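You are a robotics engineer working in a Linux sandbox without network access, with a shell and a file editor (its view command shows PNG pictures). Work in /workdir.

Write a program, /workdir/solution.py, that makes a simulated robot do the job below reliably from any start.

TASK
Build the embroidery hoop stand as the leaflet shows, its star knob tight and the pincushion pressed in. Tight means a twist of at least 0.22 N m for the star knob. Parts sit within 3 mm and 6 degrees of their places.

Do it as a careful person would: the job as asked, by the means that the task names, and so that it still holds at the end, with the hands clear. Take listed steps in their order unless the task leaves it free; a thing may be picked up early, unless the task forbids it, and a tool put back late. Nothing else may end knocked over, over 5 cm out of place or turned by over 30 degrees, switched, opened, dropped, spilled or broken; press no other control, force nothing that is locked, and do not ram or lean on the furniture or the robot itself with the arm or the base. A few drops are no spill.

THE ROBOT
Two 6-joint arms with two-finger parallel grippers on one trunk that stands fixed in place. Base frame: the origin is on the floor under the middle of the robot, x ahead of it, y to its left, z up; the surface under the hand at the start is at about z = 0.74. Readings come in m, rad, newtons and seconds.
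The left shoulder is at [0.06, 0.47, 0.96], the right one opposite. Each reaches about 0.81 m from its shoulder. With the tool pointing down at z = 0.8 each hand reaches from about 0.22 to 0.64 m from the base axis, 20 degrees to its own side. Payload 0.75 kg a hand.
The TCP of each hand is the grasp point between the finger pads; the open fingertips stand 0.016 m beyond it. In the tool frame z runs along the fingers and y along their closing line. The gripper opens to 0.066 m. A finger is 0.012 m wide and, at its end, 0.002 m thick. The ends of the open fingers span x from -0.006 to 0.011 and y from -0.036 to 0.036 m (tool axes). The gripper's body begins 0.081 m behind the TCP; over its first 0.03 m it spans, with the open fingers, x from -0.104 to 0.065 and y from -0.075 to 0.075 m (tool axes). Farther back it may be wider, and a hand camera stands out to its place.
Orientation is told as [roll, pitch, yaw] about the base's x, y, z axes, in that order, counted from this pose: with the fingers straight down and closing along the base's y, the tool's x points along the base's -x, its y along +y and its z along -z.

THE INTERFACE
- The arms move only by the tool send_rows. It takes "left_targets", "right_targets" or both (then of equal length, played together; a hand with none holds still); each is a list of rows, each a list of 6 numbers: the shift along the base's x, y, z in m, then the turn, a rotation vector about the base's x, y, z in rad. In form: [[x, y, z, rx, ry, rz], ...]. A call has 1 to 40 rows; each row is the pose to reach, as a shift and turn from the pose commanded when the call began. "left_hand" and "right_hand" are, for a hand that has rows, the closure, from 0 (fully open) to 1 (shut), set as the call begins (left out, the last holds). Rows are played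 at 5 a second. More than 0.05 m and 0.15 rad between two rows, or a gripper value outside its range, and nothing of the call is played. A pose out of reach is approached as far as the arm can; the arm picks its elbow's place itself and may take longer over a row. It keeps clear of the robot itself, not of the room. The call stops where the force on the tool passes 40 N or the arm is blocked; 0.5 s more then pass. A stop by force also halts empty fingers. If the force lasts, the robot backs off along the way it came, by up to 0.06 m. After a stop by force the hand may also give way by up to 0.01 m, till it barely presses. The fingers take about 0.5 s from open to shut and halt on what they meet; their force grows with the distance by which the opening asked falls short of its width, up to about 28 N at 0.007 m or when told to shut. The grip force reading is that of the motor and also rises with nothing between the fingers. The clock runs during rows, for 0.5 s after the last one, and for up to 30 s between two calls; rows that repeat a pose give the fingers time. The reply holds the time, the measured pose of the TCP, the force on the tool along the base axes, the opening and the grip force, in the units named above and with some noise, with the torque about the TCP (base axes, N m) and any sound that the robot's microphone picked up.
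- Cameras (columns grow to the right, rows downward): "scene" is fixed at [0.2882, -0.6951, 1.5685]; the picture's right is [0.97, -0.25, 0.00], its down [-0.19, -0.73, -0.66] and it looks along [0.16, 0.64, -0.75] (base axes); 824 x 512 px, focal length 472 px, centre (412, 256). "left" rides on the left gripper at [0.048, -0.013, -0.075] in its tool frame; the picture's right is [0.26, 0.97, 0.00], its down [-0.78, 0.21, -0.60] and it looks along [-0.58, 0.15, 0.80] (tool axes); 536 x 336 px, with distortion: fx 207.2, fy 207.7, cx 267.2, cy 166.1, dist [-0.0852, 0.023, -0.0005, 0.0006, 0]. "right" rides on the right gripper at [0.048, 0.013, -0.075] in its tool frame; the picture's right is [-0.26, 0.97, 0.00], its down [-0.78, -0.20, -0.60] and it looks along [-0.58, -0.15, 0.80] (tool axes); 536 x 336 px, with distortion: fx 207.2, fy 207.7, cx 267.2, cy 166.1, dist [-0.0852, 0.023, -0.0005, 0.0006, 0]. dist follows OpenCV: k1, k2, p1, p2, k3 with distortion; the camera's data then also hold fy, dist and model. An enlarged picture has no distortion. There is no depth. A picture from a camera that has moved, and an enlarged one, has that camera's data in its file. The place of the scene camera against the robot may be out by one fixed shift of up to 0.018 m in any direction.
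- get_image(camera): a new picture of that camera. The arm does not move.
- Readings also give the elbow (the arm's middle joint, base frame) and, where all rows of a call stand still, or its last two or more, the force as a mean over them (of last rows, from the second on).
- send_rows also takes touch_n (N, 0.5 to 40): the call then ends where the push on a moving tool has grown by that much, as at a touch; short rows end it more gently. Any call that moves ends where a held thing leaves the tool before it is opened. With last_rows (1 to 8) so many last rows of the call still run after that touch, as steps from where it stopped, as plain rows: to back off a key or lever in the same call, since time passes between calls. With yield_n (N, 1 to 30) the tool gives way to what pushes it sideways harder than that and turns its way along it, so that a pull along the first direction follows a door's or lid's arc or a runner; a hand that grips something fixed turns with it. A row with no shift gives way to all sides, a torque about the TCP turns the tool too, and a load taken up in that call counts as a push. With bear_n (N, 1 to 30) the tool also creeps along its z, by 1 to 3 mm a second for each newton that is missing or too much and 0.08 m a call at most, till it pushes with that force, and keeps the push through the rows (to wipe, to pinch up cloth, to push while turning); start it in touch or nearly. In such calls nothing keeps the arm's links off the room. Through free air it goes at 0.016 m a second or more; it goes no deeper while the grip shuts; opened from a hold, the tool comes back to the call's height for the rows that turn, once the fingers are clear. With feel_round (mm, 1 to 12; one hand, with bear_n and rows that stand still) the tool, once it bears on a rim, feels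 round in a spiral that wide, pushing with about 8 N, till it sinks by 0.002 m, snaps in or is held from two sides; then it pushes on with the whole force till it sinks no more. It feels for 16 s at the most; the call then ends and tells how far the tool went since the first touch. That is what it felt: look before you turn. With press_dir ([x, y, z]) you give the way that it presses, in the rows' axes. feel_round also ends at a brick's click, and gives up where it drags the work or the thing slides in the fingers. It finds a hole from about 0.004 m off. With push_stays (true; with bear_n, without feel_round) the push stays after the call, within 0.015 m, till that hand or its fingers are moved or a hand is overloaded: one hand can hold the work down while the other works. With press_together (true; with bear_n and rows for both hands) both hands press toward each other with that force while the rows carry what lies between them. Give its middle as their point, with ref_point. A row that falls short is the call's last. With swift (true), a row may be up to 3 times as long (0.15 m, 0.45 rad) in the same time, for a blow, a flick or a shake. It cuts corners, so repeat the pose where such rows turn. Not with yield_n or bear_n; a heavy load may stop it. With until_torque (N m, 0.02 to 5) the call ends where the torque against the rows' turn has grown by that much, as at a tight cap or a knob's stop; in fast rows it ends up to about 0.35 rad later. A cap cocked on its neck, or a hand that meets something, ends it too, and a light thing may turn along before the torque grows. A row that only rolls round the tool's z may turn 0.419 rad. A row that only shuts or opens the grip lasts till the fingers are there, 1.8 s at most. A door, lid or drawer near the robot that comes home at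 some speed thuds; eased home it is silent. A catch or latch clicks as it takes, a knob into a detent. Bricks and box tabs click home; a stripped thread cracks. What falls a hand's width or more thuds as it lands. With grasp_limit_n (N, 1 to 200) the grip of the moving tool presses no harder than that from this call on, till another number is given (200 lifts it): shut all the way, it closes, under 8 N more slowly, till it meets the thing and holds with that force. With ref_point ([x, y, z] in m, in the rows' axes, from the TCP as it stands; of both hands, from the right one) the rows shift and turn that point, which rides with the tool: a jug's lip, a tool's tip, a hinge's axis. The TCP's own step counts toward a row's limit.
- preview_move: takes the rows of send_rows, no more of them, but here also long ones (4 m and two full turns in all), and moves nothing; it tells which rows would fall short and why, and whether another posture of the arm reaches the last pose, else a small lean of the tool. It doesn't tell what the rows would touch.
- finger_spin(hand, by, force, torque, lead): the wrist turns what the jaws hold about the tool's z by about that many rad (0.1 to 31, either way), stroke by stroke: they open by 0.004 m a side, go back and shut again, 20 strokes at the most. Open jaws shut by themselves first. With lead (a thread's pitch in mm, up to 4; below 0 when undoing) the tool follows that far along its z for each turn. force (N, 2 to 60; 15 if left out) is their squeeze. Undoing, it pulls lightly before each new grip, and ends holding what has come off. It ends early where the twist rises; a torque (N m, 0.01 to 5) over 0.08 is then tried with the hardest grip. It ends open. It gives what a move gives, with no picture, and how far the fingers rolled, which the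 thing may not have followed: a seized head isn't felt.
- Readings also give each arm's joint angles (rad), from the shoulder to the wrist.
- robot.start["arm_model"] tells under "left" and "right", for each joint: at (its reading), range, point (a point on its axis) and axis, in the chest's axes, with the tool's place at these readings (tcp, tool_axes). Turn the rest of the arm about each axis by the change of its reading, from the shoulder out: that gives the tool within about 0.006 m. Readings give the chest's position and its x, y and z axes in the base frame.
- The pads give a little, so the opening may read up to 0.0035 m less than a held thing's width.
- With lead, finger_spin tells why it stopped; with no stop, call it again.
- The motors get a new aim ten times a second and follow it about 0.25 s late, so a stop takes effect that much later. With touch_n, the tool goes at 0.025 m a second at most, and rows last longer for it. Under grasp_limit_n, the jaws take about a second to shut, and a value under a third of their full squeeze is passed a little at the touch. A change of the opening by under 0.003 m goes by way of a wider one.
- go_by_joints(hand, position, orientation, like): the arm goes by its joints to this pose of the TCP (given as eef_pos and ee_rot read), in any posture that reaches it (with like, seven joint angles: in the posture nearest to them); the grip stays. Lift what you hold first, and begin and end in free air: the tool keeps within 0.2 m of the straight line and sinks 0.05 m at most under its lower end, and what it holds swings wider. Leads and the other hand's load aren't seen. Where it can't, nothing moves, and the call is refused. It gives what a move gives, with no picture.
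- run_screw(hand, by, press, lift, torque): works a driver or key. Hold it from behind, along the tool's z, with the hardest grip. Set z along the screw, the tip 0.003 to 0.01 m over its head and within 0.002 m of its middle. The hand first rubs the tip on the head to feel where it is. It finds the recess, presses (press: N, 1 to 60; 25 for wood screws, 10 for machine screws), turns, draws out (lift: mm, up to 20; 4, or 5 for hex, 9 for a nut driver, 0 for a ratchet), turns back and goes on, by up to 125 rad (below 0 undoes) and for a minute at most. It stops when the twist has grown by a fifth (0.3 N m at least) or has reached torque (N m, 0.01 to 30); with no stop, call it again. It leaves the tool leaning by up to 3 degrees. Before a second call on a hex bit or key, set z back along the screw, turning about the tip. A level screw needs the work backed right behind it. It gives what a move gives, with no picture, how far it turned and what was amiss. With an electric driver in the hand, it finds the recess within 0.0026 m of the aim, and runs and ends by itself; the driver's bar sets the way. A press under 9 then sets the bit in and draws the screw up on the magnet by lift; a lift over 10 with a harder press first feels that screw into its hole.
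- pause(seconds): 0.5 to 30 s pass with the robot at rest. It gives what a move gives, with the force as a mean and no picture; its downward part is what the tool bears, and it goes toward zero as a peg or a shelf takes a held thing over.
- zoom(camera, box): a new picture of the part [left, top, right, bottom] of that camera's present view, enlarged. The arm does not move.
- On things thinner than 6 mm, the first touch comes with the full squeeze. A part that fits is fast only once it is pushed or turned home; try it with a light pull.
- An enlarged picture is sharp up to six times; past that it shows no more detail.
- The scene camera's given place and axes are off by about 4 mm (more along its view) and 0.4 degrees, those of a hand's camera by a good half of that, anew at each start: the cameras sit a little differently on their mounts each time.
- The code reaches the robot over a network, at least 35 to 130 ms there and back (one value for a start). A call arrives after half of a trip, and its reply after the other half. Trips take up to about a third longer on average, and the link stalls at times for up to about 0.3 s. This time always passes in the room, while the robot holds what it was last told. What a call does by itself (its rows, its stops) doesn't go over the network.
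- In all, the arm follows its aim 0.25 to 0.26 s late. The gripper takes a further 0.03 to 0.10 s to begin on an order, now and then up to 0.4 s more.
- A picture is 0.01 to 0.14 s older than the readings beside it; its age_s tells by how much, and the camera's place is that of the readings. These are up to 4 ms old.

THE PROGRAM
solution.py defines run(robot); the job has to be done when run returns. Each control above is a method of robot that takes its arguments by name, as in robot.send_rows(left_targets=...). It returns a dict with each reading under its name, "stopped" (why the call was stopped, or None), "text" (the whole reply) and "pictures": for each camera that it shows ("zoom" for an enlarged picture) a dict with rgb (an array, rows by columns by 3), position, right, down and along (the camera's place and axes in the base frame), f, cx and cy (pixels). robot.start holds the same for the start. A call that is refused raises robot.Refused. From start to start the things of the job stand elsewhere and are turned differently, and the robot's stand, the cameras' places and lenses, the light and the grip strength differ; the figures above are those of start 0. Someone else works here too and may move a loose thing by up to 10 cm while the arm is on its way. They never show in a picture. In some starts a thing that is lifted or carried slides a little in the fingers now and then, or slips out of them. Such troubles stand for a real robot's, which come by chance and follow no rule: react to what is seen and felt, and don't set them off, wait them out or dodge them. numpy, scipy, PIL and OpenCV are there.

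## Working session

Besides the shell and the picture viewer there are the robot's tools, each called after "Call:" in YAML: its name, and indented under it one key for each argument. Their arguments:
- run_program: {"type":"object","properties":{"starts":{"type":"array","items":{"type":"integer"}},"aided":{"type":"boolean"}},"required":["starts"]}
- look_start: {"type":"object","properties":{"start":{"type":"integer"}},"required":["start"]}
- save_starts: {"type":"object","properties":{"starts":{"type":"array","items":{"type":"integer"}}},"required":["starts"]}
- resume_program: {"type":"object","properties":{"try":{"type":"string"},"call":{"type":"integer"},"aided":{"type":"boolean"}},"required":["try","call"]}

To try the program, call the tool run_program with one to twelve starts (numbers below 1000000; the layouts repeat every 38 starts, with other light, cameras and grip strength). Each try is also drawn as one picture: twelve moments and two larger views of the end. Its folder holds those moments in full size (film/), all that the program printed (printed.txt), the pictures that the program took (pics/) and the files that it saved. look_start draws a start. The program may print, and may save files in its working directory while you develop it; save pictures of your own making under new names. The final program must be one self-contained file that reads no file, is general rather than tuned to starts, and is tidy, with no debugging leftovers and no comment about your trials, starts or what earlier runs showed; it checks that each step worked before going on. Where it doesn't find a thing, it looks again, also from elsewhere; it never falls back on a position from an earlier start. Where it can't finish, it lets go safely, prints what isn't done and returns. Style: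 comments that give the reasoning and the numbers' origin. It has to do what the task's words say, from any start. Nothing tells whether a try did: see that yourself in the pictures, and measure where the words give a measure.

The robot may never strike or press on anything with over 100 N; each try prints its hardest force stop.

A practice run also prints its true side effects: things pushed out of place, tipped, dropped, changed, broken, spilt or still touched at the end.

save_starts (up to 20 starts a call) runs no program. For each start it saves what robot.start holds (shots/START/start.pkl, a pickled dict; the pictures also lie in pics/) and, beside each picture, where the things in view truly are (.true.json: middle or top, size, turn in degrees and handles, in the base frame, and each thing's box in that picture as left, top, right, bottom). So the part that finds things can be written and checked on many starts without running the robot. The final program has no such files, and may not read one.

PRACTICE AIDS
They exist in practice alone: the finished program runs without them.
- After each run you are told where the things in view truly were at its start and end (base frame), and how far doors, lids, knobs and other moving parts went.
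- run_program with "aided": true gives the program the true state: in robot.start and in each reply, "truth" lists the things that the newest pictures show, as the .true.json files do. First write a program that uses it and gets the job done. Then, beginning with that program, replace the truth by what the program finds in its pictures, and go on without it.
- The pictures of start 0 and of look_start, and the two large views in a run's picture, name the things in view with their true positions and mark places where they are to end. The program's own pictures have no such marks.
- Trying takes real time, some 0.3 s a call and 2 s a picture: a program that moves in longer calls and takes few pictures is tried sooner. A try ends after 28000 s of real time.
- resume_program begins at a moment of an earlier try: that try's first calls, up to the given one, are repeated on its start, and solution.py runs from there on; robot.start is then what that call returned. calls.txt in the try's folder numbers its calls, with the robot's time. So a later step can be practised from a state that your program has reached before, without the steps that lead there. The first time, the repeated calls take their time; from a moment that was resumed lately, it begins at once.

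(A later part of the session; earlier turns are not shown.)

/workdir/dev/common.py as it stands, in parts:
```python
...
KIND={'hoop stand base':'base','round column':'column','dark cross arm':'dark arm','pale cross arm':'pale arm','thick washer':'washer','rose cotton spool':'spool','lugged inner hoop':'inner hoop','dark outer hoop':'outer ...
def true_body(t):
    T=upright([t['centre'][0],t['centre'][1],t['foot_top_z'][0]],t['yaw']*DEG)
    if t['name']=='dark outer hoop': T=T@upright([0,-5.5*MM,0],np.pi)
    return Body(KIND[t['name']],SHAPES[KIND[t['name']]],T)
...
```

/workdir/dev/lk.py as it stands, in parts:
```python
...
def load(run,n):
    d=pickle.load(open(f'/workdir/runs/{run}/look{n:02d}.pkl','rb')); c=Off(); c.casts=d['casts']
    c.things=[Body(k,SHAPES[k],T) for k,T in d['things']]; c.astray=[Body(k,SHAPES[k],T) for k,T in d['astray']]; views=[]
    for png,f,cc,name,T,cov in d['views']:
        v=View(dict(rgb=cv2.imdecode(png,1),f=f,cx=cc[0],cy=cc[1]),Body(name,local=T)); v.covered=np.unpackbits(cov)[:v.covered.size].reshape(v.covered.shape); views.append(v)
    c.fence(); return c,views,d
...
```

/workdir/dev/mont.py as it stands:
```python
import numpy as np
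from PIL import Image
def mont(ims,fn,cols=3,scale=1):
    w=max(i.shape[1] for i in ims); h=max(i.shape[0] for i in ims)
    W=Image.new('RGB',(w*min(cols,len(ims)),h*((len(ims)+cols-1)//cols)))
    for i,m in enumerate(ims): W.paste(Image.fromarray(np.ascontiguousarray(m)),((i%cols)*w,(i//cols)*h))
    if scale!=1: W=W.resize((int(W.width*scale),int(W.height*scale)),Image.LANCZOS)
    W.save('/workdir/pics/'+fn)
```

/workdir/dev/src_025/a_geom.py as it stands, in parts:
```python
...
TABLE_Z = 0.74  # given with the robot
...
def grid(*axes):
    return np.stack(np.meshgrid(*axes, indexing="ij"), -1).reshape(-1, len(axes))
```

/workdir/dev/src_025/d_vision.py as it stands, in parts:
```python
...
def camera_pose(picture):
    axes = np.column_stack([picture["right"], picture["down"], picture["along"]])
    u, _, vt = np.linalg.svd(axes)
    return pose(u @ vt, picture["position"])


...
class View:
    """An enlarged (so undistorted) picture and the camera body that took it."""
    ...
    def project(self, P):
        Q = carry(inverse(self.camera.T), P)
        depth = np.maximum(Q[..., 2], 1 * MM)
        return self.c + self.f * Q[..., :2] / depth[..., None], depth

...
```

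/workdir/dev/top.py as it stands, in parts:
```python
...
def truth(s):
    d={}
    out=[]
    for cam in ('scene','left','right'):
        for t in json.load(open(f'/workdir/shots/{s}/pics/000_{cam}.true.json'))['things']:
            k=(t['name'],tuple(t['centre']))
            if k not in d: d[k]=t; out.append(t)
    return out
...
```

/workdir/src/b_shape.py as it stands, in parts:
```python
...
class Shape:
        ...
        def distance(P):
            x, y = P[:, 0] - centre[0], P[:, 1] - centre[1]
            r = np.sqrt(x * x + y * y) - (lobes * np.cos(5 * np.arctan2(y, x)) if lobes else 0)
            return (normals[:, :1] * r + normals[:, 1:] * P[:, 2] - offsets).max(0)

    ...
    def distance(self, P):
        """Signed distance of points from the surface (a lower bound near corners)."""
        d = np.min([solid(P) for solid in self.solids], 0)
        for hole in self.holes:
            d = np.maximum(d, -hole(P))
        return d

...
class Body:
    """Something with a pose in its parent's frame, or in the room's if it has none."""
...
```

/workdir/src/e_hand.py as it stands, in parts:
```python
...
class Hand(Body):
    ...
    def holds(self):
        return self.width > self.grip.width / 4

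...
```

```bash
cd /workdir; grep -v "orient\|guess" runs/026_start46/log.txt | head -50 | cut -c1-260; cat dev/rp2.py; cat dev/devlib.py
```

```text
DROPS [np.str_('dark arm'), 'leg', 'inner hoop', 'outer hoop'] 2
02:51:46
   TOLD left joints allow a turn about the tool's z of: [2.967, -2.967]
   TOLD right joints allow a turn about the tool's z of: [2.967, -2.967]
mount [ 0.94  1.85 -1.04  0.06 -0.02 -0.11] [  0.81 326.91]
mount [-2.71 -1.36  1.03 -0.04 -0.03  0.11] [  0.81 347.82]
calibrated left {0: 7} rms [1.64 1.66 1.61 0.14 0.33 0.28]
calibrated right {0: 3, 3: 4, 6: 3, 1: 3, 4: 4} rms [5.09 3.08 3.24 0.69 0.81 0.25]
calibrated left {0: 8} rms [0.75 0.85 0.64 0.05 0.18 0.21]
calibrated right {0: 8} rms [1.35 1.32 2.12 0.35 0.31 0.2 ]
calibrated left {0: 8} rms [0.85 0.93 0.51 0.08 0.23 0.22]
calibrated right {0: 8} rms [1.15 1.23 1.9  0.31 0.3  0.2 ]
brink [340.   0.] views 24 missing [] t 66.2 02:57:20
STOCK spool 0.64 [nan nan 17.] tilt 2/0; knob 0.65 [nan nan 15.] tilt 3/0
  LOOK 1 truth [([0.415, -0.33, 0.76], 0)] base diff [array([-4.52, -9.76,  1.9 ])]
  look_for spool [ 0.41 -0.35  0.76] 0.0540185345098322 5 (array([ 414.41, -345.89,  777.34]), np.float64(0.6215897607755345), np.float64(1.5208235951821099))
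v1stock taken 02:58:19 rss 108
slide [-0.13 -0.05  0.    0.    0.    0.  ] cost 2.6 reach [0.5  0.57] []
== drag 0.013475893998170934 left tilt 0 call 63 t 135.7
v2   glance base [ 75.65 139.54  75.65 139.54] drift [ 0.53 -0.6  -0.4   0.02 -0.06  0.01] moved [-0.83  0.98  0.02 -0.03 -0.01 -0.27]
       approach lean 0.19 after 0
   at grip [ 1.19 -0.08  2.09 -0.27 -0.45 -0.26] open 40
   gripped 17.9 of 18.0 [ 1.08  0.12  2.09 -0.22 -0.39 -0.17] t 156.8
   dragged [2.93 2.77 0.   0.   0.   0.18] [5.0, -6.2, -0.1]
   dragged [-2.08  0.09  0.    0.    0.    0.1 ] [1.3, -3.0, -0.3]
   TOLD left joints allow a turn about the tool's z of: [1.047, -4.887] | heard: thud
   TOLD left joints allow a turn about the tool's z of: [1.047, -4.887] | heard: thud
v3   glance base [ 10.51 120.98  10.51 120.98] drift [ 1.46  0.46 -1.01  0.12 -0.2  -0.  ] moved [-1.26 -1.36  0.03 -0.    0.   -0.25]
TROUBLE the base is not where it was t 168.9
  LOOK 2 truth [([0.417, 0.413, 0.071], 12)] base diff []
  look_for base [0.3  0.06 0.79] 0.17380332090059958 3 None
  LOOK 3 truth [([0.417, 0.413, 0.071], 12)] base diff []
  look_for base [0.3  0.06 0.76] 0.2938033209005996 3 None
  LOOK 4 truth [([0.417, 0.413, 0.071], 12)] base diff []
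  look_for base [0.36 0.15 0.76] 0.2 5 None
  LOOK 5 truth [([0.417, 0.413, 0.071], 12)] base diff []
  look_for base [ 0.36 -0.13  0.76] 0.2 5 None
  LOOK 6 truth [([0.417, 0.413, 0.071], 12)] base diff []
  look_for base [0.6  0.15 0.76] 0.2 5 None
  LOOK 7 truth [([0.417, 0.413, 0.071], 12)] base diff []
  look_for base [ 0.6  -0.13  0.76] 0.2 5 None
  LOOK 8 truth [([0.417, 0.413, 0.071], 12)] base diff []
  look_for base [0.36 0.42 0.76] 0.2 5 None
  LOOK 9 truth [([0.417, 0.413, 0.071], 12)] base diff []
  look_for base [0.6  0.42 0.76] 0.2 5 None
  LOOK 10 truth [([0.417, 0.413, 0.071], 12)] base diff []
  look_for base [ 0.36 -0.42  0.76] 0.2 5 None
  LOOK 11 truth [([0.417, 0.413, 0.071], 12)] base diff []
  look_for base [ 0.6  -0.42  0.76] 0.2 5 None
v13GAVE UP Lost('the base is nowhere to be seen') ['spool']
from replay import *
import top,common,__main__
def report(c,views):
    tr=[t for t in top.truth(ST%38) if t['name'] in KIND]; m=(c.all('base')[0].centre-[t for t in tr if KIND[t['name']]=='base'][0]['centre'])*[1,1,0]; out=[]
    for b in c.things:
        t=min([t for t in tr if KIND[t['name']]==b.name],key=lambda t:length(b.centre-m-t['centre'])); e=length(b.centre-m-t['centre'])/MM
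        if b.name!='board' and (b.merit<SURE or e>8 or abs(tilt_of(b.T)/DEG-t['tilt'])>4): out.append('%s %.2f e%.0f tilt %.0f/%d'%(b.name,b.merit,e,tilt_of(b.T)/DEG,t['tilt']))
    print(ST,'missing',c.missing(),'; '.join(out),flush=True); raise End
common.report=report
for run in sys.argv[1:]:
    if run!='-v': ST=int(run.split('start')[1]); stock(run)
import pickle, time, traceback
np.set_printoptions(precision=2, suppress=True, linewidth=200)
LOG=open('log.txt','a')
def log(*a): print(*a,file=LOG,flush=True)
NSHOW=[0]
def show(fit,views,label):
    ims=[]
    for view in views:
        m=(255*(view.rgb/255.)**.7).astype('uint8')
        for t in fit.traces:
            if t.view is not view: continue
            P,gap,cr=t.match(0.6); uv=view.project(P)[0]; k=max(1,int(1/max(np.median(t.share)*1.5,.1)))
            for (u,v),c in list(zip(uv,cr))[::k]: cv2.circle(m,(int((u-.5)*16),int((v-.5)*16)),10,(0,255,0) if c>.4 else (0,120,255),-1,cv2.LINE_AA,4)
        if view.camera.T[2,1]>0: m=m[::-1,::-1]
        ims.append(cv2.resize(m,(536,332)))
    if len(ims)>2: ims+=[0*ims[0]]*(len(ims)%2); m=np.vstack([np.hstack(ims[i:i+2]) for i in range(0,len(ims),2)])
    else: m=np.hstack(ims)
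    NSHOW[0]+=1; cv2.imwrite('v%03d.jpg'%NSHOW[0],m[...,::-1],[cv2.IMWRITE_JPEG_QUALITY,92]); print('v%d'%NSHOW[0],end='',file=LOG)
KIND={'hoop stand base':'base','round column':'column','dark cross arm':'dark arm','pale cross arm':'pale arm','thick washer':'washer','rose cotton spool':'spool','lugged inner hoop':'inner hoop','dark outer hoop':'outer hoop','hoop leg':'leg','star knob':'knob','pincushion':'pincushion','hoop parts board':'board','leg parts board':'board'}
def true_body(t):
    T=upright([t['centre'][0],t['centre'][1],t['foot_top_z'][0]],t['yaw']*DEG)
    if t['name']=='dark outer hoop': T=T@upright([0,-5.5*MM,0],np.pi)
    return Body(KIND[t['name']],SHAPES[KIND[t['name']]],T)
def dump(*a):
    with open('dump.pkl','ab') as f: pickle.dump(a,f)
import re
SEEN=collections.Counter()
def told(r):
    s=' | '.join(l for l in r['text'].splitlines() if not l.startswith(('left_','right_','chest','time_s'))); k=re.sub(r'[-\d.]+|left|right','',s); SEEN[k]+=1
    return s if SEEN[k]<5 else ''
TRUTH={}
class Spy:
    def __init__(s,r): s.r=r; s.n=0; s.calls=0; s.t=0; s.limit=1e9
    def __getattr__(s,k):
        if k not in ('send_rows','go_by_joints','finger_spin','pause','get_image'): return getattr(s.r,k)
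        def f(**a):
            if s.t>s.limit: s.limit+=60; raise Lost('out of dev time')
            s.calls+=1; r=getattr(s.r,k)(**a); s.t=r.get('time_s',s.t); return r
        return f
    def zoom(s,**k):
        r=s.r.zoom(**k); s.n+=1; s.calls+=1; tr=[t for t in r.get('truth') or [] if t['name'] in KIND]
        for t in tr:
            if set(t)-{'name','centre','size','yaw','tilt','foot_top_z','box'} and SEEN[t['name']]<2: SEEN[t['name']]+=1; log('TRUTH',t)
        LAST['log']=LAST.get('log',[])[-6:]+[tr]; LAST['truth']=list({(t['name'],*np.round(np.array(t['centre'])/.004)):t for x in LAST['log'] for t in x}.values())
        dump('truth',s.calls,s.t,[(t['name'],t['centre'],t['yaw'],t['tilt']) for t in tr])
        for t in tr: TRUTH[t['name'],round(t['centre'][1]/.03) if t['name']=='hoop leg' else 0]=t
        return r
def tell(c,what,hand,seat): log('     '+what,(c.offset(hand.held,seat)/spread(1,1))[:3],'F',hand.reply[hand.name+'_wrist_force'],'w %.1f'%(hand.width/MM),'t',hand.reply['time_s'])
Cell.tell=tell
def report(c,views):
    log('brink',c.brink*1000,'views',len(views),'missing',c.missing(),'t',c.hands[1].reply['time_s'],time.strftime('%T'))
    if not TRUTH: return log('; '.join('%s %.2f %s %.0f'%(b.name,b.merit,(b.centre/MM).round(),tilt_of(b.T)/DEG) for b in c.things))
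    near=lambda b,m: min([t for t in TRUTH.values() if KIND[t['name']]==b.name],key=lambda t:length((b.centre-m-t['centre'])[:2]))
    m=(c.things[0].centre-near(c.things[0],0)['centre'])*[1,1,0]
    A=np.array([b.centre for b in c.things]); B=np.array([near(b,m)['centre'] for b in c.things]); a,b=A@[1,1j,0],B@[1,1j,0]
    rot=(b[0]-b[1])/(a[0]-a[1]); e=(a-a[:2].mean())*rot/abs(rot)-(b-b[:2].mean()); E=np.c_[e.real,e.imag,(A-B)[:,2]*[x.name!='board' for x in c.things]]
    log('STOCK','; '.join('%s %.2f'%(b.name,b.merit)+' %s tilt %.0f/%d'%((e/MM).round(),tilt_of(b.T)/DEG,near(b,m)['tilt']) for b,e in zip(c.things,E) if b.merit<SURE or length(e)>3*MM or abs(tilt_of(b.T)/DEG-near(b,m)['tilt'])>2))
import fcntl,ctypes,gc,os,resource
@contextlib.contextmanager
def slot(n=3):
    while True:
        for i in range(n):
            f=open('/tmp/slot%d_%d'%(os.getuid(),i),'w')
            try: fcntl.flock(f,fcntl.LOCK_EX|fcntl.LOCK_NB)
            except OSError: f.close(); continue
            try: yield
            finally: View.slopes.cache_clear(); gc.collect(); ctypes.CDLL('libc.so.6').malloc_trim(0); f.close()
            return
        os.system('sleep 3')
def verdict(c):
    for h in c.hands: c.unblock_scene(h,c.base.points)
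    tr=c.robot.r.get_image(camera='scene').get('truth')
    if not tr: return
    tr=[t for t in tr if t['name'] in KIND]; b=[t for t in tr if KIND[t['name']]=='base'][0]; B=inverse(upright((*b['centre'][:2],0),b['yaw']*DEG)); out=[]
    want={'column':(*POST,782),'dark arm':(*POST,807),'pale arm':(*POST,807),'washer':(*POST,817),'spool':(*PIN,784),'pincushion':(*SOCKET,776),'knob':(*POST,830),'leg':(*POST,849),'inner hoop':(*POST,892),'outer hoop':(-35,-5.5,894)}
    for t in tr:
        k=KIND[t['name']]
        if k not in want: continue
        e=carry(B,t['centre'])/MM-want[k]
        if k=='leg': e=min((e-60*heading(a*np.pi/2) for a in range(4)),key=length)
        st=360/FOLDS.get(k,1e6); y=(t['yaw']-b['yaw']-{'pale arm':90,'outer hoop':180}.get(k,0)+st/2)%st-st/2
        out.append('%s %.1f%s'%(k[:5],length(e),' yaw %.0f tilt %.0f'%(y,t['tilt']) if abs(y)>1.5 or t['tilt']>1 else '')+' BAD'*int(length(e)>3.4 or abs(y)>5))
    log('VERDICT',len(out),'; '.join(out))
NLOOK=[0]; LAST={}
def keep_look(c,name,views,centre,radius,top):
    NLOOK[0]+=1
    pickle.dump(dict(name=name,centre=centre,radius=radius,top=top,casts=c.casts,things=[(b.name,b.T) for b in c.standing()],astray=[(b.name,b.T) for b in c.astray],truth=LAST.get('truth'),
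      views=[(cv2.imencode('.png',v.rgb)[1],v.f,v.c,v.camera.name,v.camera.T,np.packbits(v.covered>0)) for v in views]),open('look%02d.pkl'%NLOOK[0],'wb'))
    tr=[t for t in LAST.get('truth') or [] if KIND[t['name']]==name and all(length(b.centre-t['centre'])>.03 for b in c.all(name))]
    log('  LOOK',NLOOK[0],'truth',[(t['centre'],t['tilt']) for t in tr][-2:],'base diff',[(c.all('base')[0].centre-t['centre'])*1000 for t in LAST.get('truth') or [] if KIND[t['name']]=='base' and c.all('base')][-1:])
```

```bash
cd /workdir; cat runs/026_start47/log.txt | cut -c1-200 | head -40; ls runs/026_start47 runs/026_start47/pics; ls shots
```

```text
DROPS [np.str_('dark arm'), 'leg', 'inner hoop', 'outer hoop'] 1
02:51:46
   TOLD left joints allow a turn about the tool's z of: [2.967, -2.967]
   TOLD right joints allow a turn about the tool's z of: [2.967, -2.967]
      guess board 0.020 0.12 55 paint 0.09 [ 454.9  -735.26  745.84] tilt 0
      guess board 0.019 0.12 55 paint 0.09 [ 455.12 -734.66  744.73] tilt 0
      guess board 0.018 0.12 83 paint 0.09 [ 456.62 -715.86  741.36] tilt 0
      guess board 0.018 0.13 119 paint 0.08 [ 455.46 -694.36  748.32] tilt 0
      guess board 0.017 0.48 258 paint 0.05 [ 432.21 -537.56  753.74] tilt 1
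      guess board 0.017 0.00 0 paint 0.10 [ 342.32 -710.7   748.  ] tilt 0
      guess board 0.020 0.12 55 paint 0.09 [ 454.9  -735.26  745.84] tilt 0
      guess board 0.019 0.12 55 paint 0.09 [ 455.12 -734.66  744.73] tilt 0
      guess board 0.018 0.12 83 paint 0.09 [ 456.62 -715.86  741.36] tilt 0
      guess board 0.018 0.13 119 paint 0.08 [ 455.46 -694.36  748.32] tilt 0
      guess board 0.017 0.48 258 paint 0.05 [ 432.21 -537.56  753.74] tilt 1
      guess board 0.017 0.00 0 paint 0.10 [ 342.32 -710.7   748.  ] tilt 0
      guess base 0.046 0.19 273 paint 0.45 [828.92 496.02 797.32] tilt 0
      guess base 0.040 0.31 413 paint 0.45 [763.8  469.51 806.61] tilt 0
      guess base 0.039 0.09 419 paint 0.51 [878.88 475.53 777.  ] tilt 0
      guess base 0.038 0.31 411 paint 0.43 [765.81 474.32 803.73] tilt 0
      guess base 0.036 0.19 335 paint 0.40 [879.03 481.88 782.86] tilt 1
      guess base 0.036 0.31 410 paint 0.45 [764.48 470.81 805.72] tilt 1
GAVE UP Lost("the kit is not in the fixed camera's view") ['spool']
END 25.3 calls 17 pics 9 cpu 5 02:55:09 mem 356
runs/026_start47:
calls.txt
dump.pkl
film
film.png
log.txt
pics
printed.txt
solution.py

runs/026_start47/pics:
000_left.json
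000_left.png
000_right.json
000_right.png
000_scene.json
000_scene.png
007_zoom.json
007_zoom.png
008_zoom.json
008_zoom.png
009_zoom.json
009_zoom.png
010_zoom.json
010_zoom.png
011_zoom.json
011_zoom.png
012_zoom.json
012_zoom.png
013_zoom.json
013_zoom.png
014_zoom.json
014_zoom.png
015_zoom.json
015_zoom.png
0
1
10
11
12
13
14
15
16
17
18
19
2
3
4
5
6
7
8
9
```

View /workdir/runs/026_start46/pics/000_scene.png

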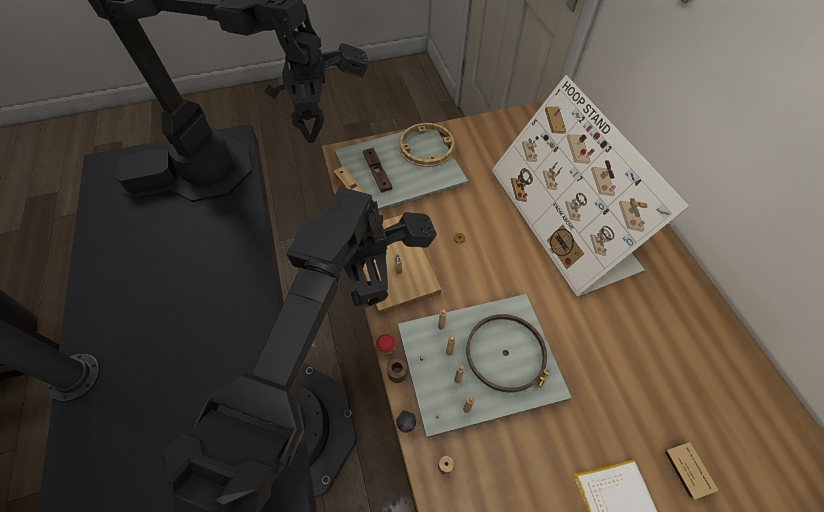

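View /workdir/runs/026_start47/pics/000_scene.png

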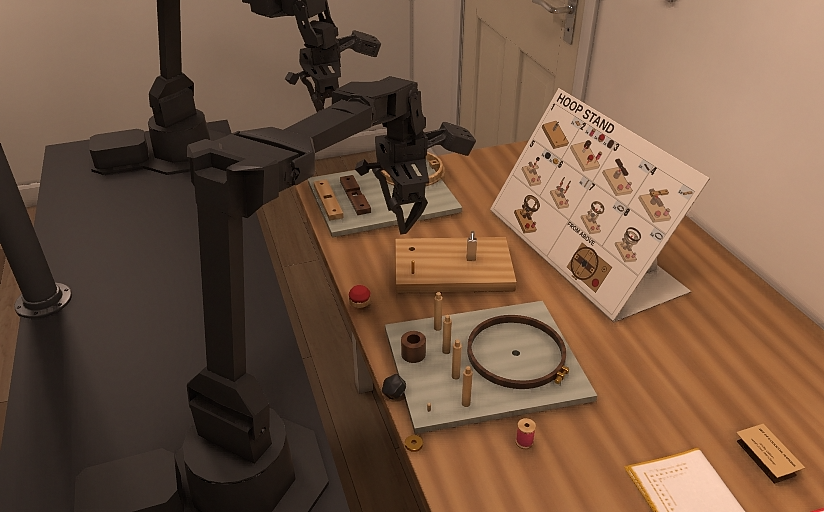

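```bash
cd /workdir; cat dev/replay.py; cat dev/common.py; cat dev/top.py | head -30; for s in 8 9; do cat shots/$s/pics/000_scene.json | tr -d ' \n' | cut -c1-400; echo; done; for s in 46 47; do cat runs/026_start$s/pics/000_scene.json | tr -d ' \n' | cut -c1-400; echo; done
```

```text
"""Offline replay of a run's recorded readings and pictures (commands are ignored)."""
from common import *
import json,resource
from PIL import Image
class End(Exception): pass
class Replay:
    class Refused(Exception): pass
    def __init__(s,run):
        s.dir=f'/workdir/runs/{run}'; s.start=pickle.load(open(f'/workdir/shots/{int(run.split("start")[1])}/start.pkl','rb'))
        s.r=dict(s.start,stopped=None,text=''); s.calls=s.t=0
        sent=iter([d for d in dumps(run) if d[0]=='sent']); s.state={}; s.shots=[]; s.files=sorted(int(os.path.basename(f).split('_')[0]) for f in glob.glob(s.dir+'/pics/*zoom.png'))
        for l in open(s.dir+'/calls.txt'):
            n,t,_,what=l.split()[:4]
            if what=='send_rows':
                d=next(sent,None)
                if d: s.state[d[1]]=d
            if what=='zoom': s.shots.append((int(n),dict(s.state)))
    def sync(s):
        s.r=dict(s.r)
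        for h in s.hands:
            d=s.shots[0][1].get(h.name)
            if d is None: continue
            T=h.tool(d[3]); q=d[3]; g=1 if h.name=='right' else -1
            s.r[h.name+'_eef_pos']=T[:3,3]; s.r[h.name+'_ee_rot']=Rotation.from_matrix(T[:3,:3]@DOWN).as_euler('xyz')
            s.r[h.name+'_joint angles']=[g*q[0],q[1]-.1955,0,q[2]+.1955,g*q[3],q[4],g*q[5]]
        return s.r
    def send_rows(s,**k): return s.sync()
    go_by_joints=send_rows
    def zoom(s,**k):
        s.shots.pop(0); n=s.files.pop(0); p=json.load(open(f'{s.dir}/pics/{n:03d}_zoom.json')); p['rgb']=np.array(Image.open(f'{s.dir}/pics/{n:03d}_zoom.png').convert('RGB'))
        return dict(pictures=dict(zoom=p))
Hand.drive=lambda s,path,**o: s.send([s.aim(q) for q in path],**o)
class C(Builder):
    def find_again(s,b): print('  again',b.name,'%.2f tilt %.0f'%(b.merit,tilt_of(b.T)/DEG))
    def locate(s,n,*a): print('  MISSING',n); raise End
def mem(): return resource.getrusage(resource.RUSAGE_SELF).ru_maxrss//1024
def stock(run):
    r=Replay(run); c=C(r); r.hands=c.hands
    try: c.take_stock()
    except End: pass
    return c
if __name__=='__main__':
    for run in sys.argv[1:]:
        if run=='-v': continue
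        t=time.time(); c=stock(run); print(run,'cpu %.0f mem'%(time.time()-t),mem())
        for h in c.hands: print(h.name,h.errors.round(1))
import pickle,sys,time,inspect,glob,os
for f in sorted(glob.glob('/workdir/src/*.py')): exec(compile(open(f).read().replace('#D ',''),f,'exec'))
from mont import mont; from draw import draw
np.set_printoptions(precision=2,suppress=True,linewidth=200)
KIND={'hoop stand base':'base','round column':'column','dark cross arm':'dark arm','pale cross arm':'pale arm','thick washer':'washer','rose cotton spool':'spool','lugged inner hoop':'inner hoop','dark outer hoop':'outer hoop','hoop leg':'leg','star knob':'knob','pincushion':'pincushion','hoop parts board':'board','leg parts board':'board'}
def true_body(t):
    T=upright([t['centre'][0],t['centre'][1],t['foot_top_z'][0]],t['yaw']*DEG)
    if t['name']=='dark outer hoop': T=T@upright([0,-5.5*MM,0],np.pi)
    return Body(KIND[t['name']],SHAPES[KIND[t['name']]],T)
def log(*a):
    if '-v' in sys.argv: print(*a)
def show(*a): pass
def dump(*a): pass
def told(r): return ''
def report(*a): pass
Cell.tell=report
def dumps(run):
    out=[]
    with open(f'/workdir/runs/{run}/dump.pkl','rb') as f:
        while True:
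            try: out.append(pickle.load(f))
            except EOFError: return out
def keep_look(*a): pass
from common import *
import json
def truth(s):
    d={}
    out=[]
    for cam in ('scene','left','right'):
        for t in json.load(open(f'/workdir/shots/{s}/pics/000_{cam}.true.json'))['things']:
            k=(t['name'],tuple(t['centre']))
            if k not in d: d[k]=t; out.append(t)
    return out
if __name__=='__main__':
  ims=[]
  for s in range(20):
    m=np.full((250,400,3),255,'uint8'); k=350
    px=lambda P:np.c_[200-np.array(P)[...,1].ravel()*k, 250-(np.array(P)[...,0].ravel()-.15)*k].astype(np.int32)
    for y in (.47,-.47):
        cv2.circle(m,tuple(int(v) for v in px([.06,y])[0]),int(.59*k),(150,150,255),1,cv2.LINE_AA)
    tr=truth(s)
    for t in sorted(tr,key=lambda t:-t['size'][0]):
        T=upright(t['centre'],t['yaw']*DEG); a,b=np.array(t['size'][:2])/2
        kind=KIND.get(t['name'],'other')
        col={'board':(0,160,0),'base':(200,130,0),'dark arm':(80,40,0),'pale arm':(220,180,90),'column':(90,50,20),'washer':(200,200,0),'spool':(255,100,180),'knob':(0,0,0),'pincushion':(255,0,0),'leg':(200,130,0),'inner hoop':(220,180,90),'outer hoop':(80,40,0)}.get(kind,(120,120,120))
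        if kind in('board','base','dark arm','pale arm','other'): cv2.polylines(m,[px(carry(T,[[a,b,0],[-a,b,0],[-a,-b,0],[a,-b,0]]))],True,col,1,cv2.LINE_AA)
        else: cv2.circle(m,tuple(int(v) for v in px(t['centre'])[0]),int(a*k),col,1 if 'hoop' in kind else -1,cv2.LINE_AA)
        if kind=='base':
            for p,c in ((POST,(0,0,255)),(PIN,(255,100,180)),(SOCKET,(255,0,0))): cv2.drawMarker(m,tuple(int(v) for v in px(carry(T,np.r_[p,0]*MM))[0]),c,0,7)
            P=carry(T,np.r_[POST,0]*MM); print(s,'post',P[:2],'yaw',t['yaw'],'dL %.2f dR %.2f'%(length(P[:2]-[.06,.47]),length(P[:2]-[.06,-.47])),len(tr))
        if t['tilt']>3: cv2.putText(m,str(t['tilt']),tuple(int(v) for v in px(t['centre'])[0]+[6,0]),0,.35,(0,0,255),1,cv2.LINE_AA)
    cv2.putText(m,str(s),(5,18),0,.6,(0,0,0),1,cv2.LINE_AA); m[0]=m[:,0]=0; ims.append(m)
  mont(ims,'a.png',4)
{"position":[-0.0479,1.0878,1.5312],"right":[-0.8608,-0.5089,0.0],"down":[-0.2816,0.4763,-0.833],"along":[0.4239,-0.717,-0.5533],"f":703.4,"cx":412.0,"cy":256.0,"age_s":0.076}

{"position":[0.1492,-0.7691,1.4086],"right":[0.8797,-0.4756,0.0],"down":[-0.2989,-0.5529,-0.7778],"along":[0.3699,0.6842,-0.6286],"f":521.2,"cx":412.0,"cy":256.0,"age_s":0.093}

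{"position":[0.3193,-0.4289,1.6564],"right":[0.9599,-0.2803,0.0],"down":[-0.2371,-0.8122,-0.533],"along":[0.1494,0.5117,-0.8461],"f":447.6,"cx":412.0,"cy":256.0,"age_s":0.08}

{"position":[0.0796,-1.0512,1.6055],"right":[0.9441,-0.3296,0.0],"down":[-0.1965,-0.5628,-0.8029],"along":[0.2646,0.758,-0.5962],"f":703.4,"cx":412.0,"cy":256.0,"age_s":0.06}
```

Call:
save_starts:
  starts: [38,39,40,41,42,43,44,45,46,47,48,49,50,51,52,53,54,55,56,57]

```text
shots/38: start.pkl, pics/000_scene.true.json, pics/000_right.true.json, pics/000_left.true.json
shots/39: start.pkl, pics/000_scene.true.json, pics/000_right.true.json, pics/000_left.true.json
shots/40: start.pkl, pics/000_scene.true.json, pics/000_right.true.json, pics/000_left.true.json
shots/41: start.pkl, pics/000_scene.true.json, pics/000_right.true.json, pics/000_left.true.json
shots/42: start.pkl, pics/000_scene.true.json, pics/000_right.true.json, pics/000_left.true.json
shots/43: start.pkl, pics/000_scene.true.json, pics/000_right.true.json, pics/000_left.true.json
shots/44: start.pkl, pics/000_scene.true.json, pics/000_right.true.json, pics/000_left.true.json
shots/45: start.pkl, pics/000_scene.true.json, pics/000_right.true.json, pics/000_left.true.json
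shots/46: start.pkl, pics/000_scene.true.json, pics/000_right.true.json, pics/000_left.true.json
shots/47: start.pkl, pics/000_scene.true.json, pics/000_right.true.json, pics/000_left.true.json
shots/48: start.pkl, pics/000_scene.true.json, pics/000_right.true.json, pics/000_left.true.json
shots/49: start.pkl, pics/000_scene.true.json, pics/000_right.true.json, pics/000_left.true.json
shots/50: start.pkl, pics/000_scene.true.json, pics/000_right.true.json, pics/000_left.true.json
shots/51: start.pkl, pics/000_scene.true.json, pics/000_right.true.json, pics/000_left.true.json
shots/52: start.pkl, pics/000_scene.true.json, pics/000_right.true.json, pics/000_left.true.json
shots/53: start.pkl, pics/000_scene.true.json, pics/000_right.true.json, pics/000_left.true.json
shots/54: start.pkl, pics/000_scene.true.json, pics/000_right.true.json, pics/000_left.true.json
shots/55: start.pkl, pics/000_scene.true.json, pics/000_right.true.json, pics/000_left.true.json
shots/56: start.pkl, pics/000_scene.true.json, pics/000_right.true.json, pics/000_left.true.json
shots/57: start.pkl, pics/000_scene.true.json, pics/000_right.true.json, pics/000_left.true.json
```

Call:
save_starts:
  starts: [76,77,78,79,80,81,82,83,84,85,86,87,88,89,90,91,92,93,94,95]

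```text
shots/76: start.pkl, pics/000_scene.true.json, pics/000_right.true.json, pics/000_left.true.json
shots/77: start.pkl, pics/000_scene.true.json, pics/000_right.true.json, pics/000_left.true.json
shots/78: start.pkl, pics/000_scene.true.json, pics/000_right.true.json, pics/000_left.true.json
shots/79: start.pkl, pics/000_scene.true.json, pics/000_right.true.json, pics/000_left.true.json
shots/80: start.pkl, pics/000_scene.true.json, pics/000_right.true.json, pics/000_left.true.json
shots/81: start.pkl, pics/000_scene.true.json, pics/000_right.true.json, pics/000_left.true.json
shots/82: start.pkl, pics/000_scene.true.json, pics/000_right.true.json, pics/000_left.true.json
shots/83: start.pkl, pics/000_scene.true.json, pics/000_right.true.json, pics/000_left.true.json
shots/84: start.pkl, pics/000_scene.true.json, pics/000_right.true.json, pics/000_left.true.json
shots/85: start.pkl, pics/000_scene.true.json, pics/000_right.true.json, pics/000_left.true.json
shots/86: start.pkl, pics/000_scene.true.json, pics/000_right.true.json, pics/000_left.true.json
shots/87: start.pkl, pics/000_scene.true.json, pics/000_right.true.json, pics/000_left.true.json
shots/88: start.pkl, pics/000_scene.true.json, pics/000_right.true.json, pics/000_left.true.json
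shots/89: start.pkl, pics/000_scene.true.json, pics/000_right.true.json, pics/000_left.true.json
shots/90: start.pkl, pics/000_scene.true.json, pics/000_right.true.json, pics/000_left.true.json
shots/91: start.pkl, pics/000_scene.true.json, pics/000_right.true.json, pics/000_left.true.json
shots/92: start.pkl, pics/000_scene.true.json, pics/000_right.true.json, pics/000_left.true.json
shots/93: start.pkl, pics/000_scene.true.json, pics/000_right.true.json, pics/000_left.true.json
shots/94: start.pkl, pics/000_scene.true.json, pics/000_right.true.json, pics/000_left.true.json
shots/95: start.pkl, pics/000_scene.true.json, pics/000_right.true.json, pics/000_left.true.json
```

Call:
save_starts:
  starts: [114,115,116,117,118,119,120,121,122,123,124,125,126,127,128,129,130,131,132,133]

```text
shots/114: start.pkl, pics/000_scene.true.json, pics/000_right.true.json, pics/000_left.true.json
shots/115: start.pkl, pics/000_scene.true.json, pics/000_right.true.json, pics/000_left.true.json
shots/116: start.pkl, pics/000_scene.true.json, pics/000_right.true.json, pics/000_left.true.json
shots/117: start.pkl, pics/000_scene.true.json, pics/000_right.true.json, pics/000_left.true.json
shots/118: start.pkl, pics/000_scene.true.json, pics/000_right.true.json, pics/000_left.true.json
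shots/119: start.pkl, pics/000_scene.true.json, pics/000_right.true.json, pics/000_left.true.json
shots/120: start.pkl, pics/000_scene.true.json, pics/000_right.true.json, pics/000_left.true.json
shots/121: start.pkl, pics/000_scene.true.json, pics/000_right.true.json, pics/000_left.true.json
shots/122: start.pkl, pics/000_scene.true.json, pics/000_right.true.json, pics/000_left.true.json
shots/123: start.pkl, pics/000_scene.true.json, pics/000_right.true.json, pics/000_left.true.json
shots/124: start.pkl, pics/000_scene.true.json, pics/000_right.true.json, pics/000_left.true.json
shots/125: start.pkl, pics/000_scene.true.json, pics/000_right.true.json, pics/000_left.true.json
shots/126: start.pkl, pics/000_scene.true.json, pics/000_right.true.json, pics/000_left.true.json
shots/127: start.pkl, pics/000_scene.true.json, pics/000_right.true.json, pics/000_left.true.json
shots/128: start.pkl, pics/000_scene.true.json, pics/000_right.true.json, pics/000_left.true.json
shots/129: start.pkl, pics/000_scene.true.json, pics/000_right.true.json, pics/000_left.true.json
shots/130: start.pkl, pics/000_scene.true.json, pics/000_right.true.json, pics/000_left.true.json
shots/131: start.pkl, pics/000_scene.true.json, pics/000_right.true.json, pics/000_left.true.json
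shots/132: start.pkl, pics/000_scene.true.json, pics/000_right.true.json, pics/000_left.true.json
shots/133: start.pkl, pics/000_scene.true.json, pics/000_right.true.json, pics/000_left.true.json
```

```bash
cd /workdir; cat dev/mont.py; cat > dev/m60.py <<'E'
from common import *
from PIL import Image
S=list(range(20))+list(range(38,58))+list(range(76,96))+list(range(114,134))
ims=[]
for s in S[20:]:
    m=cv2.resize(np.array(Image.open(f'/workdir/shots/{s}/pics/000_scene.png').convert('RGB')),(206,128),interpolation=cv2.INTER_AREA)
    cv2.putText(m,str(s),(3,12),0,.45,(255,255,0),1,cv2.LINE_AA); ims.append(m)
mont(ims,'a.png',8)
E
cd dev; python m60.py
```

```text
import numpy as np
from PIL import Image
def mont(ims,fn,cols=3,scale=1):
    w=max(i.shape[1] for i in ims); h=max(i.shape[0] for i in ims)
    W=Image.new('RGB',(w*min(cols,len(ims)),h*((len(ims)+cols-1)//cols)))
    for i,m in enumerate(ims): W.paste(Image.fromarray(np.ascontiguousarray(m)),((i%cols)*w,(i//cols)*h))
    if scale!=1: W=W.resize((int(W.width*scale),int(W.height*scale)),Image.LANCZOS)
    W.save('/workdir/pics/'+fn)
```

View /workdir/pics/a.png

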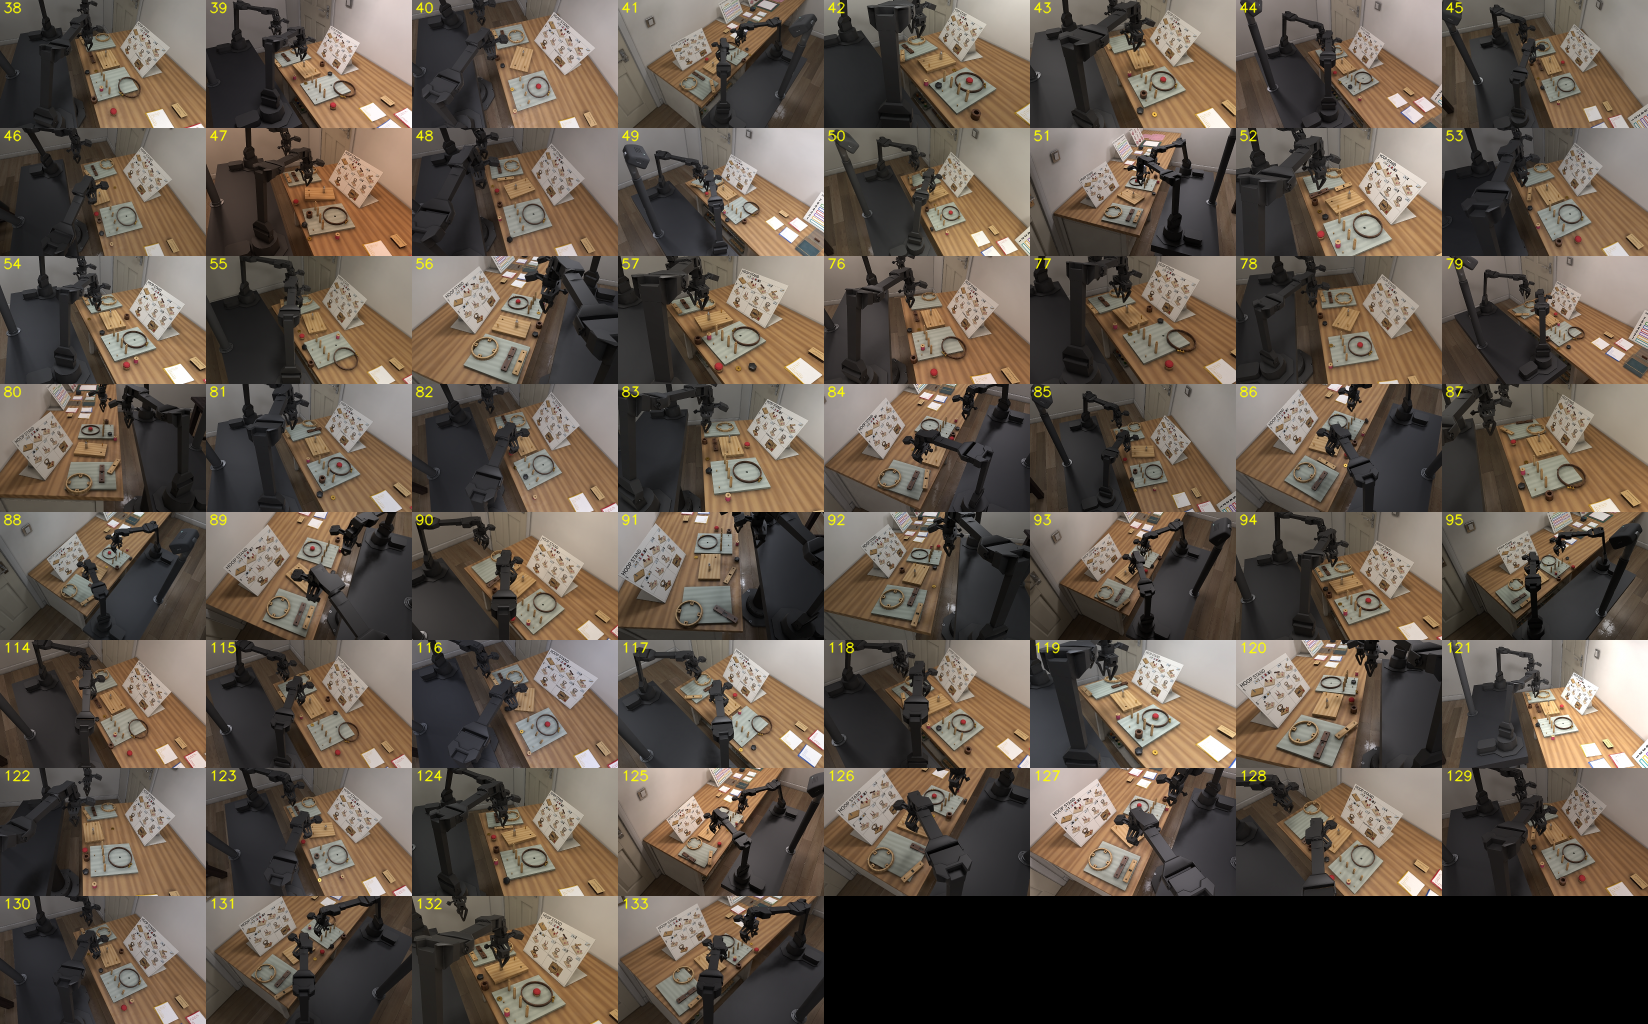

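```bash
cd /workdir; sed -n 1,110p src/d_vision.py
```

```text
# ---------------------------------------------------------------- fitting shapes to pictures

FAINT = 0.02  # grain and noise have slopes of about 0.01 a pixel, real edges of 0.03 and more


def camera_pose(picture):
    axes = np.column_stack([picture["right"], picture["down"], picture["along"]])
    u, _, vt = np.linalg.svd(axes)
    return pose(u @ vt, picture["position"])


def sample(image, uv):
    """Bilinear values at (rows, columns, 2) places; pixel centres lie at half numbers."""
    uv = (uv - 0.5).astype(np.float32)
    return cv2.remap(image, uv[..., 0], uv[..., 1], cv2.INTER_LINEAR, borderMode=cv2.BORDER_CONSTANT)


class View:
    """An enlarged (so undistorted) picture and the camera body that took it."""

    # Log brightness and two log colour ratios. The ratios count more, as shadows
    # and wood grain hardly change them.
    CHANNELS = np.array([[1 / 3, 1 / 3, 1 / 3], [1.3, -1.3, 0], [0, 1.0, -1.0]], np.float32)

    def __init__(self, picture, camera):
        self.rgb, self.camera = picture["rgb"], camera
        self.f, self.c = picture["f"], np.array([picture["cx"], picture["cy"]])
        self.size = np.array(self.rgb.shape[1::-1])
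        self.image = cv2.transform(np.log(self.rgb.astype(np.float32) + 30), self.CHANNELS)
        self.covered = np.zeros(self.rgb.shape[:2], np.uint8)  # where the robot is in the way
        self._fields = []

    @functools.lru_cache(12)
    def slopes(self, level):
        """The picture's gradient across and down, at 1 / 2**level of its size."""
        w, h = self.size >> level
        image = cv2.resize(self.image[:h << level, :w << level], (w, h), interpolation=cv2.INTER_AREA)
        image = cv2.GaussianBlur(image, (0, 0), 0.6 if level else 0.9)
        return [cv2.Sobel(image, -1, dx, 1 - dx, scale=1 / 8) for dx in (1, 0)]

    def field(self, level):
        """Edge directions (as doubled angles), smeared over about 2**level pixels."""
        if not self._fields:
            gx, gy = self.slopes(0)
            power = (gx * gx + gy * gy).sum(2, keepdims=True)
            doubled = np.dstack([(gx * gx - gy * gy).sum(2), 2 * (gx * gy).sum(2)])
            self._fields.append(doubled * power / (power ** 2 + FAINT ** 4))
            self._fields[0][self.covered > 0] = 0
        while len(self._fields) <= level:
            w, h = self.size >> len(self._fields)
            blurred = cv2.GaussianBlur(self._fields[-1], (0, 0), 1.4)[:2 * h, :2 * w]
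            self._fields.append(1.6 * cv2.resize(blurred, (w, h), interpolation=cv2.INTER_AREA))
        return self._fields[level]

    def agreement(self, uv, normal, blur):
        """How well edges with these normals agree with the picture within blur pixels of uv."""
        level = int(np.clip(np.log2(blur) + 0.5, 0, 5))
        found = sample(self.field(level), uv / 2 ** level)
        nx, ny = normal[..., 0], normal[..., 1]
        return np.clip(found[..., 0] * (nx * nx - ny * ny) + found[..., 1] * 2 * nx * ny, -0.3, 1)

    @property
    def eye(self):
        return self.camera.T[:3, 3]

    def project(self, P):
        Q = carry(inverse(self.camera.T), P)
        depth = np.maximum(Q[..., 2], 1 * MM)
        return self.c + self.f * Q[..., :2] / depth[..., None], depth

    def holds(self, uv):
        inside = np.clip(uv, 3, self.size - 3)
        return (uv == inside).all(-1) & (self.covered[inside[..., 1].astype(int), inside[..., 0].astype(int)] == 0)

    def cover(self, points):
        """Disregard the part of the picture that the points span."""
        uv, depth = self.project(points)
        uv = uv[depth > 5 * MM].clip(-1e4, 1e4).astype(np.int32)
        if len(uv) > 2:
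            outline = cv2.convexHull(uv)
            cv2.fillConvexPoly(self.covered, outline, 1)
            cv2.polylines(self.covered, [outline], True, 1, 14)


def hidden_from(eye, P, blockers):
    hidden = np.zeros(len(P), bool)
    sights = unit(P - eye)
    for body in blockers:
        back = inverse(body.T)
        to_body = body.centre - eye
        near = to_body @ to_body - (sights @ to_body) ** 2 < (body.shape.radius + body.margin) ** 2
        live = np.flatnonzero(near & ~hidden)
        if len(live):
            hidden[live] = body.shape.hides(carry(back, P[live]), carry(back, eye), body.margin)
    return hidden


class Trace:
    """The visible edge points of one body in one view, and the edges found near them."""

    def __init__(self, view, body, blockers):
        self.view, self.body = view, body
        T = body.T
        eye = carry(inverse(T), view.eye)
        edges = body.shape.edges(eye)
        edges = edges[view.holds(view.project(carry(T, edges[:, :3]))[0])]
        starts = edges[:, :3] + 0.2 * MM * edges[:, 6:9]
        blockers = [b for b in blockers if b is not body and b is not view.camera.parent]
        self.edges = edges[~body.shape.hides(starts, eye) & ~hidden_from(view.eye, carry(T, starts), blockers)]
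        self.locate()
```

```bash
cd /workdir/dev; cat > hue.py <<'E'
from common import *
import top
S=list(range(20))+list(range(38,58))+list(range(76,96))+list(range(114,134))
rows=[]
for s in S:
    st=pickle.load(open(f'/workdir/shots/{s}/start.pkl','rb')); p=st['pictures']['scene']; v=View(p,Body('scene',local=camera_pose(p)))
    B=[true_body(t) for t in top.truth(s) if KIND.get(t['name'])=='board']
    P=grid(np.arange(.4,.7,.01),np.arange(-.55,.55,.01),[TABLE_Z+.008]); d=np.min([b.distance(P) for b in B],0)
    uv=v.project(P)[0]; ok=v.holds(uv); c=v.image[uv[:,1].clip(0,511).astype(int),uv[:,0].clip(0,823).astype(int)]
    ok&=c[:,0]>np.percentile(c[ok,0],60)-.35
    b=np.median(c[ok&(d<-.004)],0); t=c[ok&(d>.03)]; t=t[t[:,1]>b[1]+.12]; t=np.median(t,0)
    rows.append(np.r_[s,b,t-b])
rows=np.array(rows); print(rows[:,1:].mean(0),rows[:,1:].std(0),rows[:,1:].min(0),rows[:,1:].max(0))
z=np.abs(rows[:,1:]-rows[:,1:].mean(0))/rows[:,1:].std(0)
print(rows[z.max(1)>2.1])
E
python hue.py
```

```text
[ 5.12 -0.01  0.06 -0.17  0.3   0.21] [0.1  0.04 0.03 0.04 0.01 0.01] [ 4.91 -0.12 -0.01 -0.28  0.27  0.19] [ 5.5   0.15  0.16 -0.03  0.31  0.24]
[[  1.     5.04  -0.1    0.04  -0.26   0.3    0.22]
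 [ 11.     4.91   0.03   0.08  -0.11   0.28   0.19]
 [ 12.     5.04  -0.12   0.01  -0.23   0.3    0.2 ]
 [ 13.     5.13   0.04   0.08  -0.08   0.28   0.2 ]
 [ 40.     5.19  -0.01   0.03  -0.1    0.28   0.21]
 [ 47.     5.05   0.15   0.16  -0.19   0.31   0.21]
 [ 51.     5.18  -0.     0.04  -0.14   0.28   0.2 ]
 [ 91.     5.19  -0.06   0.01  -0.2    0.27   0.19]
 [ 93.     4.93   0.02   0.07  -0.03   0.29   0.2 ]
 [115.     5.11   0.01   0.07  -0.28   0.29   0.21]
 [116.     5.12  -0.05  -0.01  -0.11   0.28   0.21]
 [119.     5.34  -0.06   0.04  -0.14   0.31   0.23]
 [121.     5.5   -0.01   0.06  -0.16   0.3    0.24]
 [132.     5.09   0.01   0.12  -0.21   0.3    0.22]]
```

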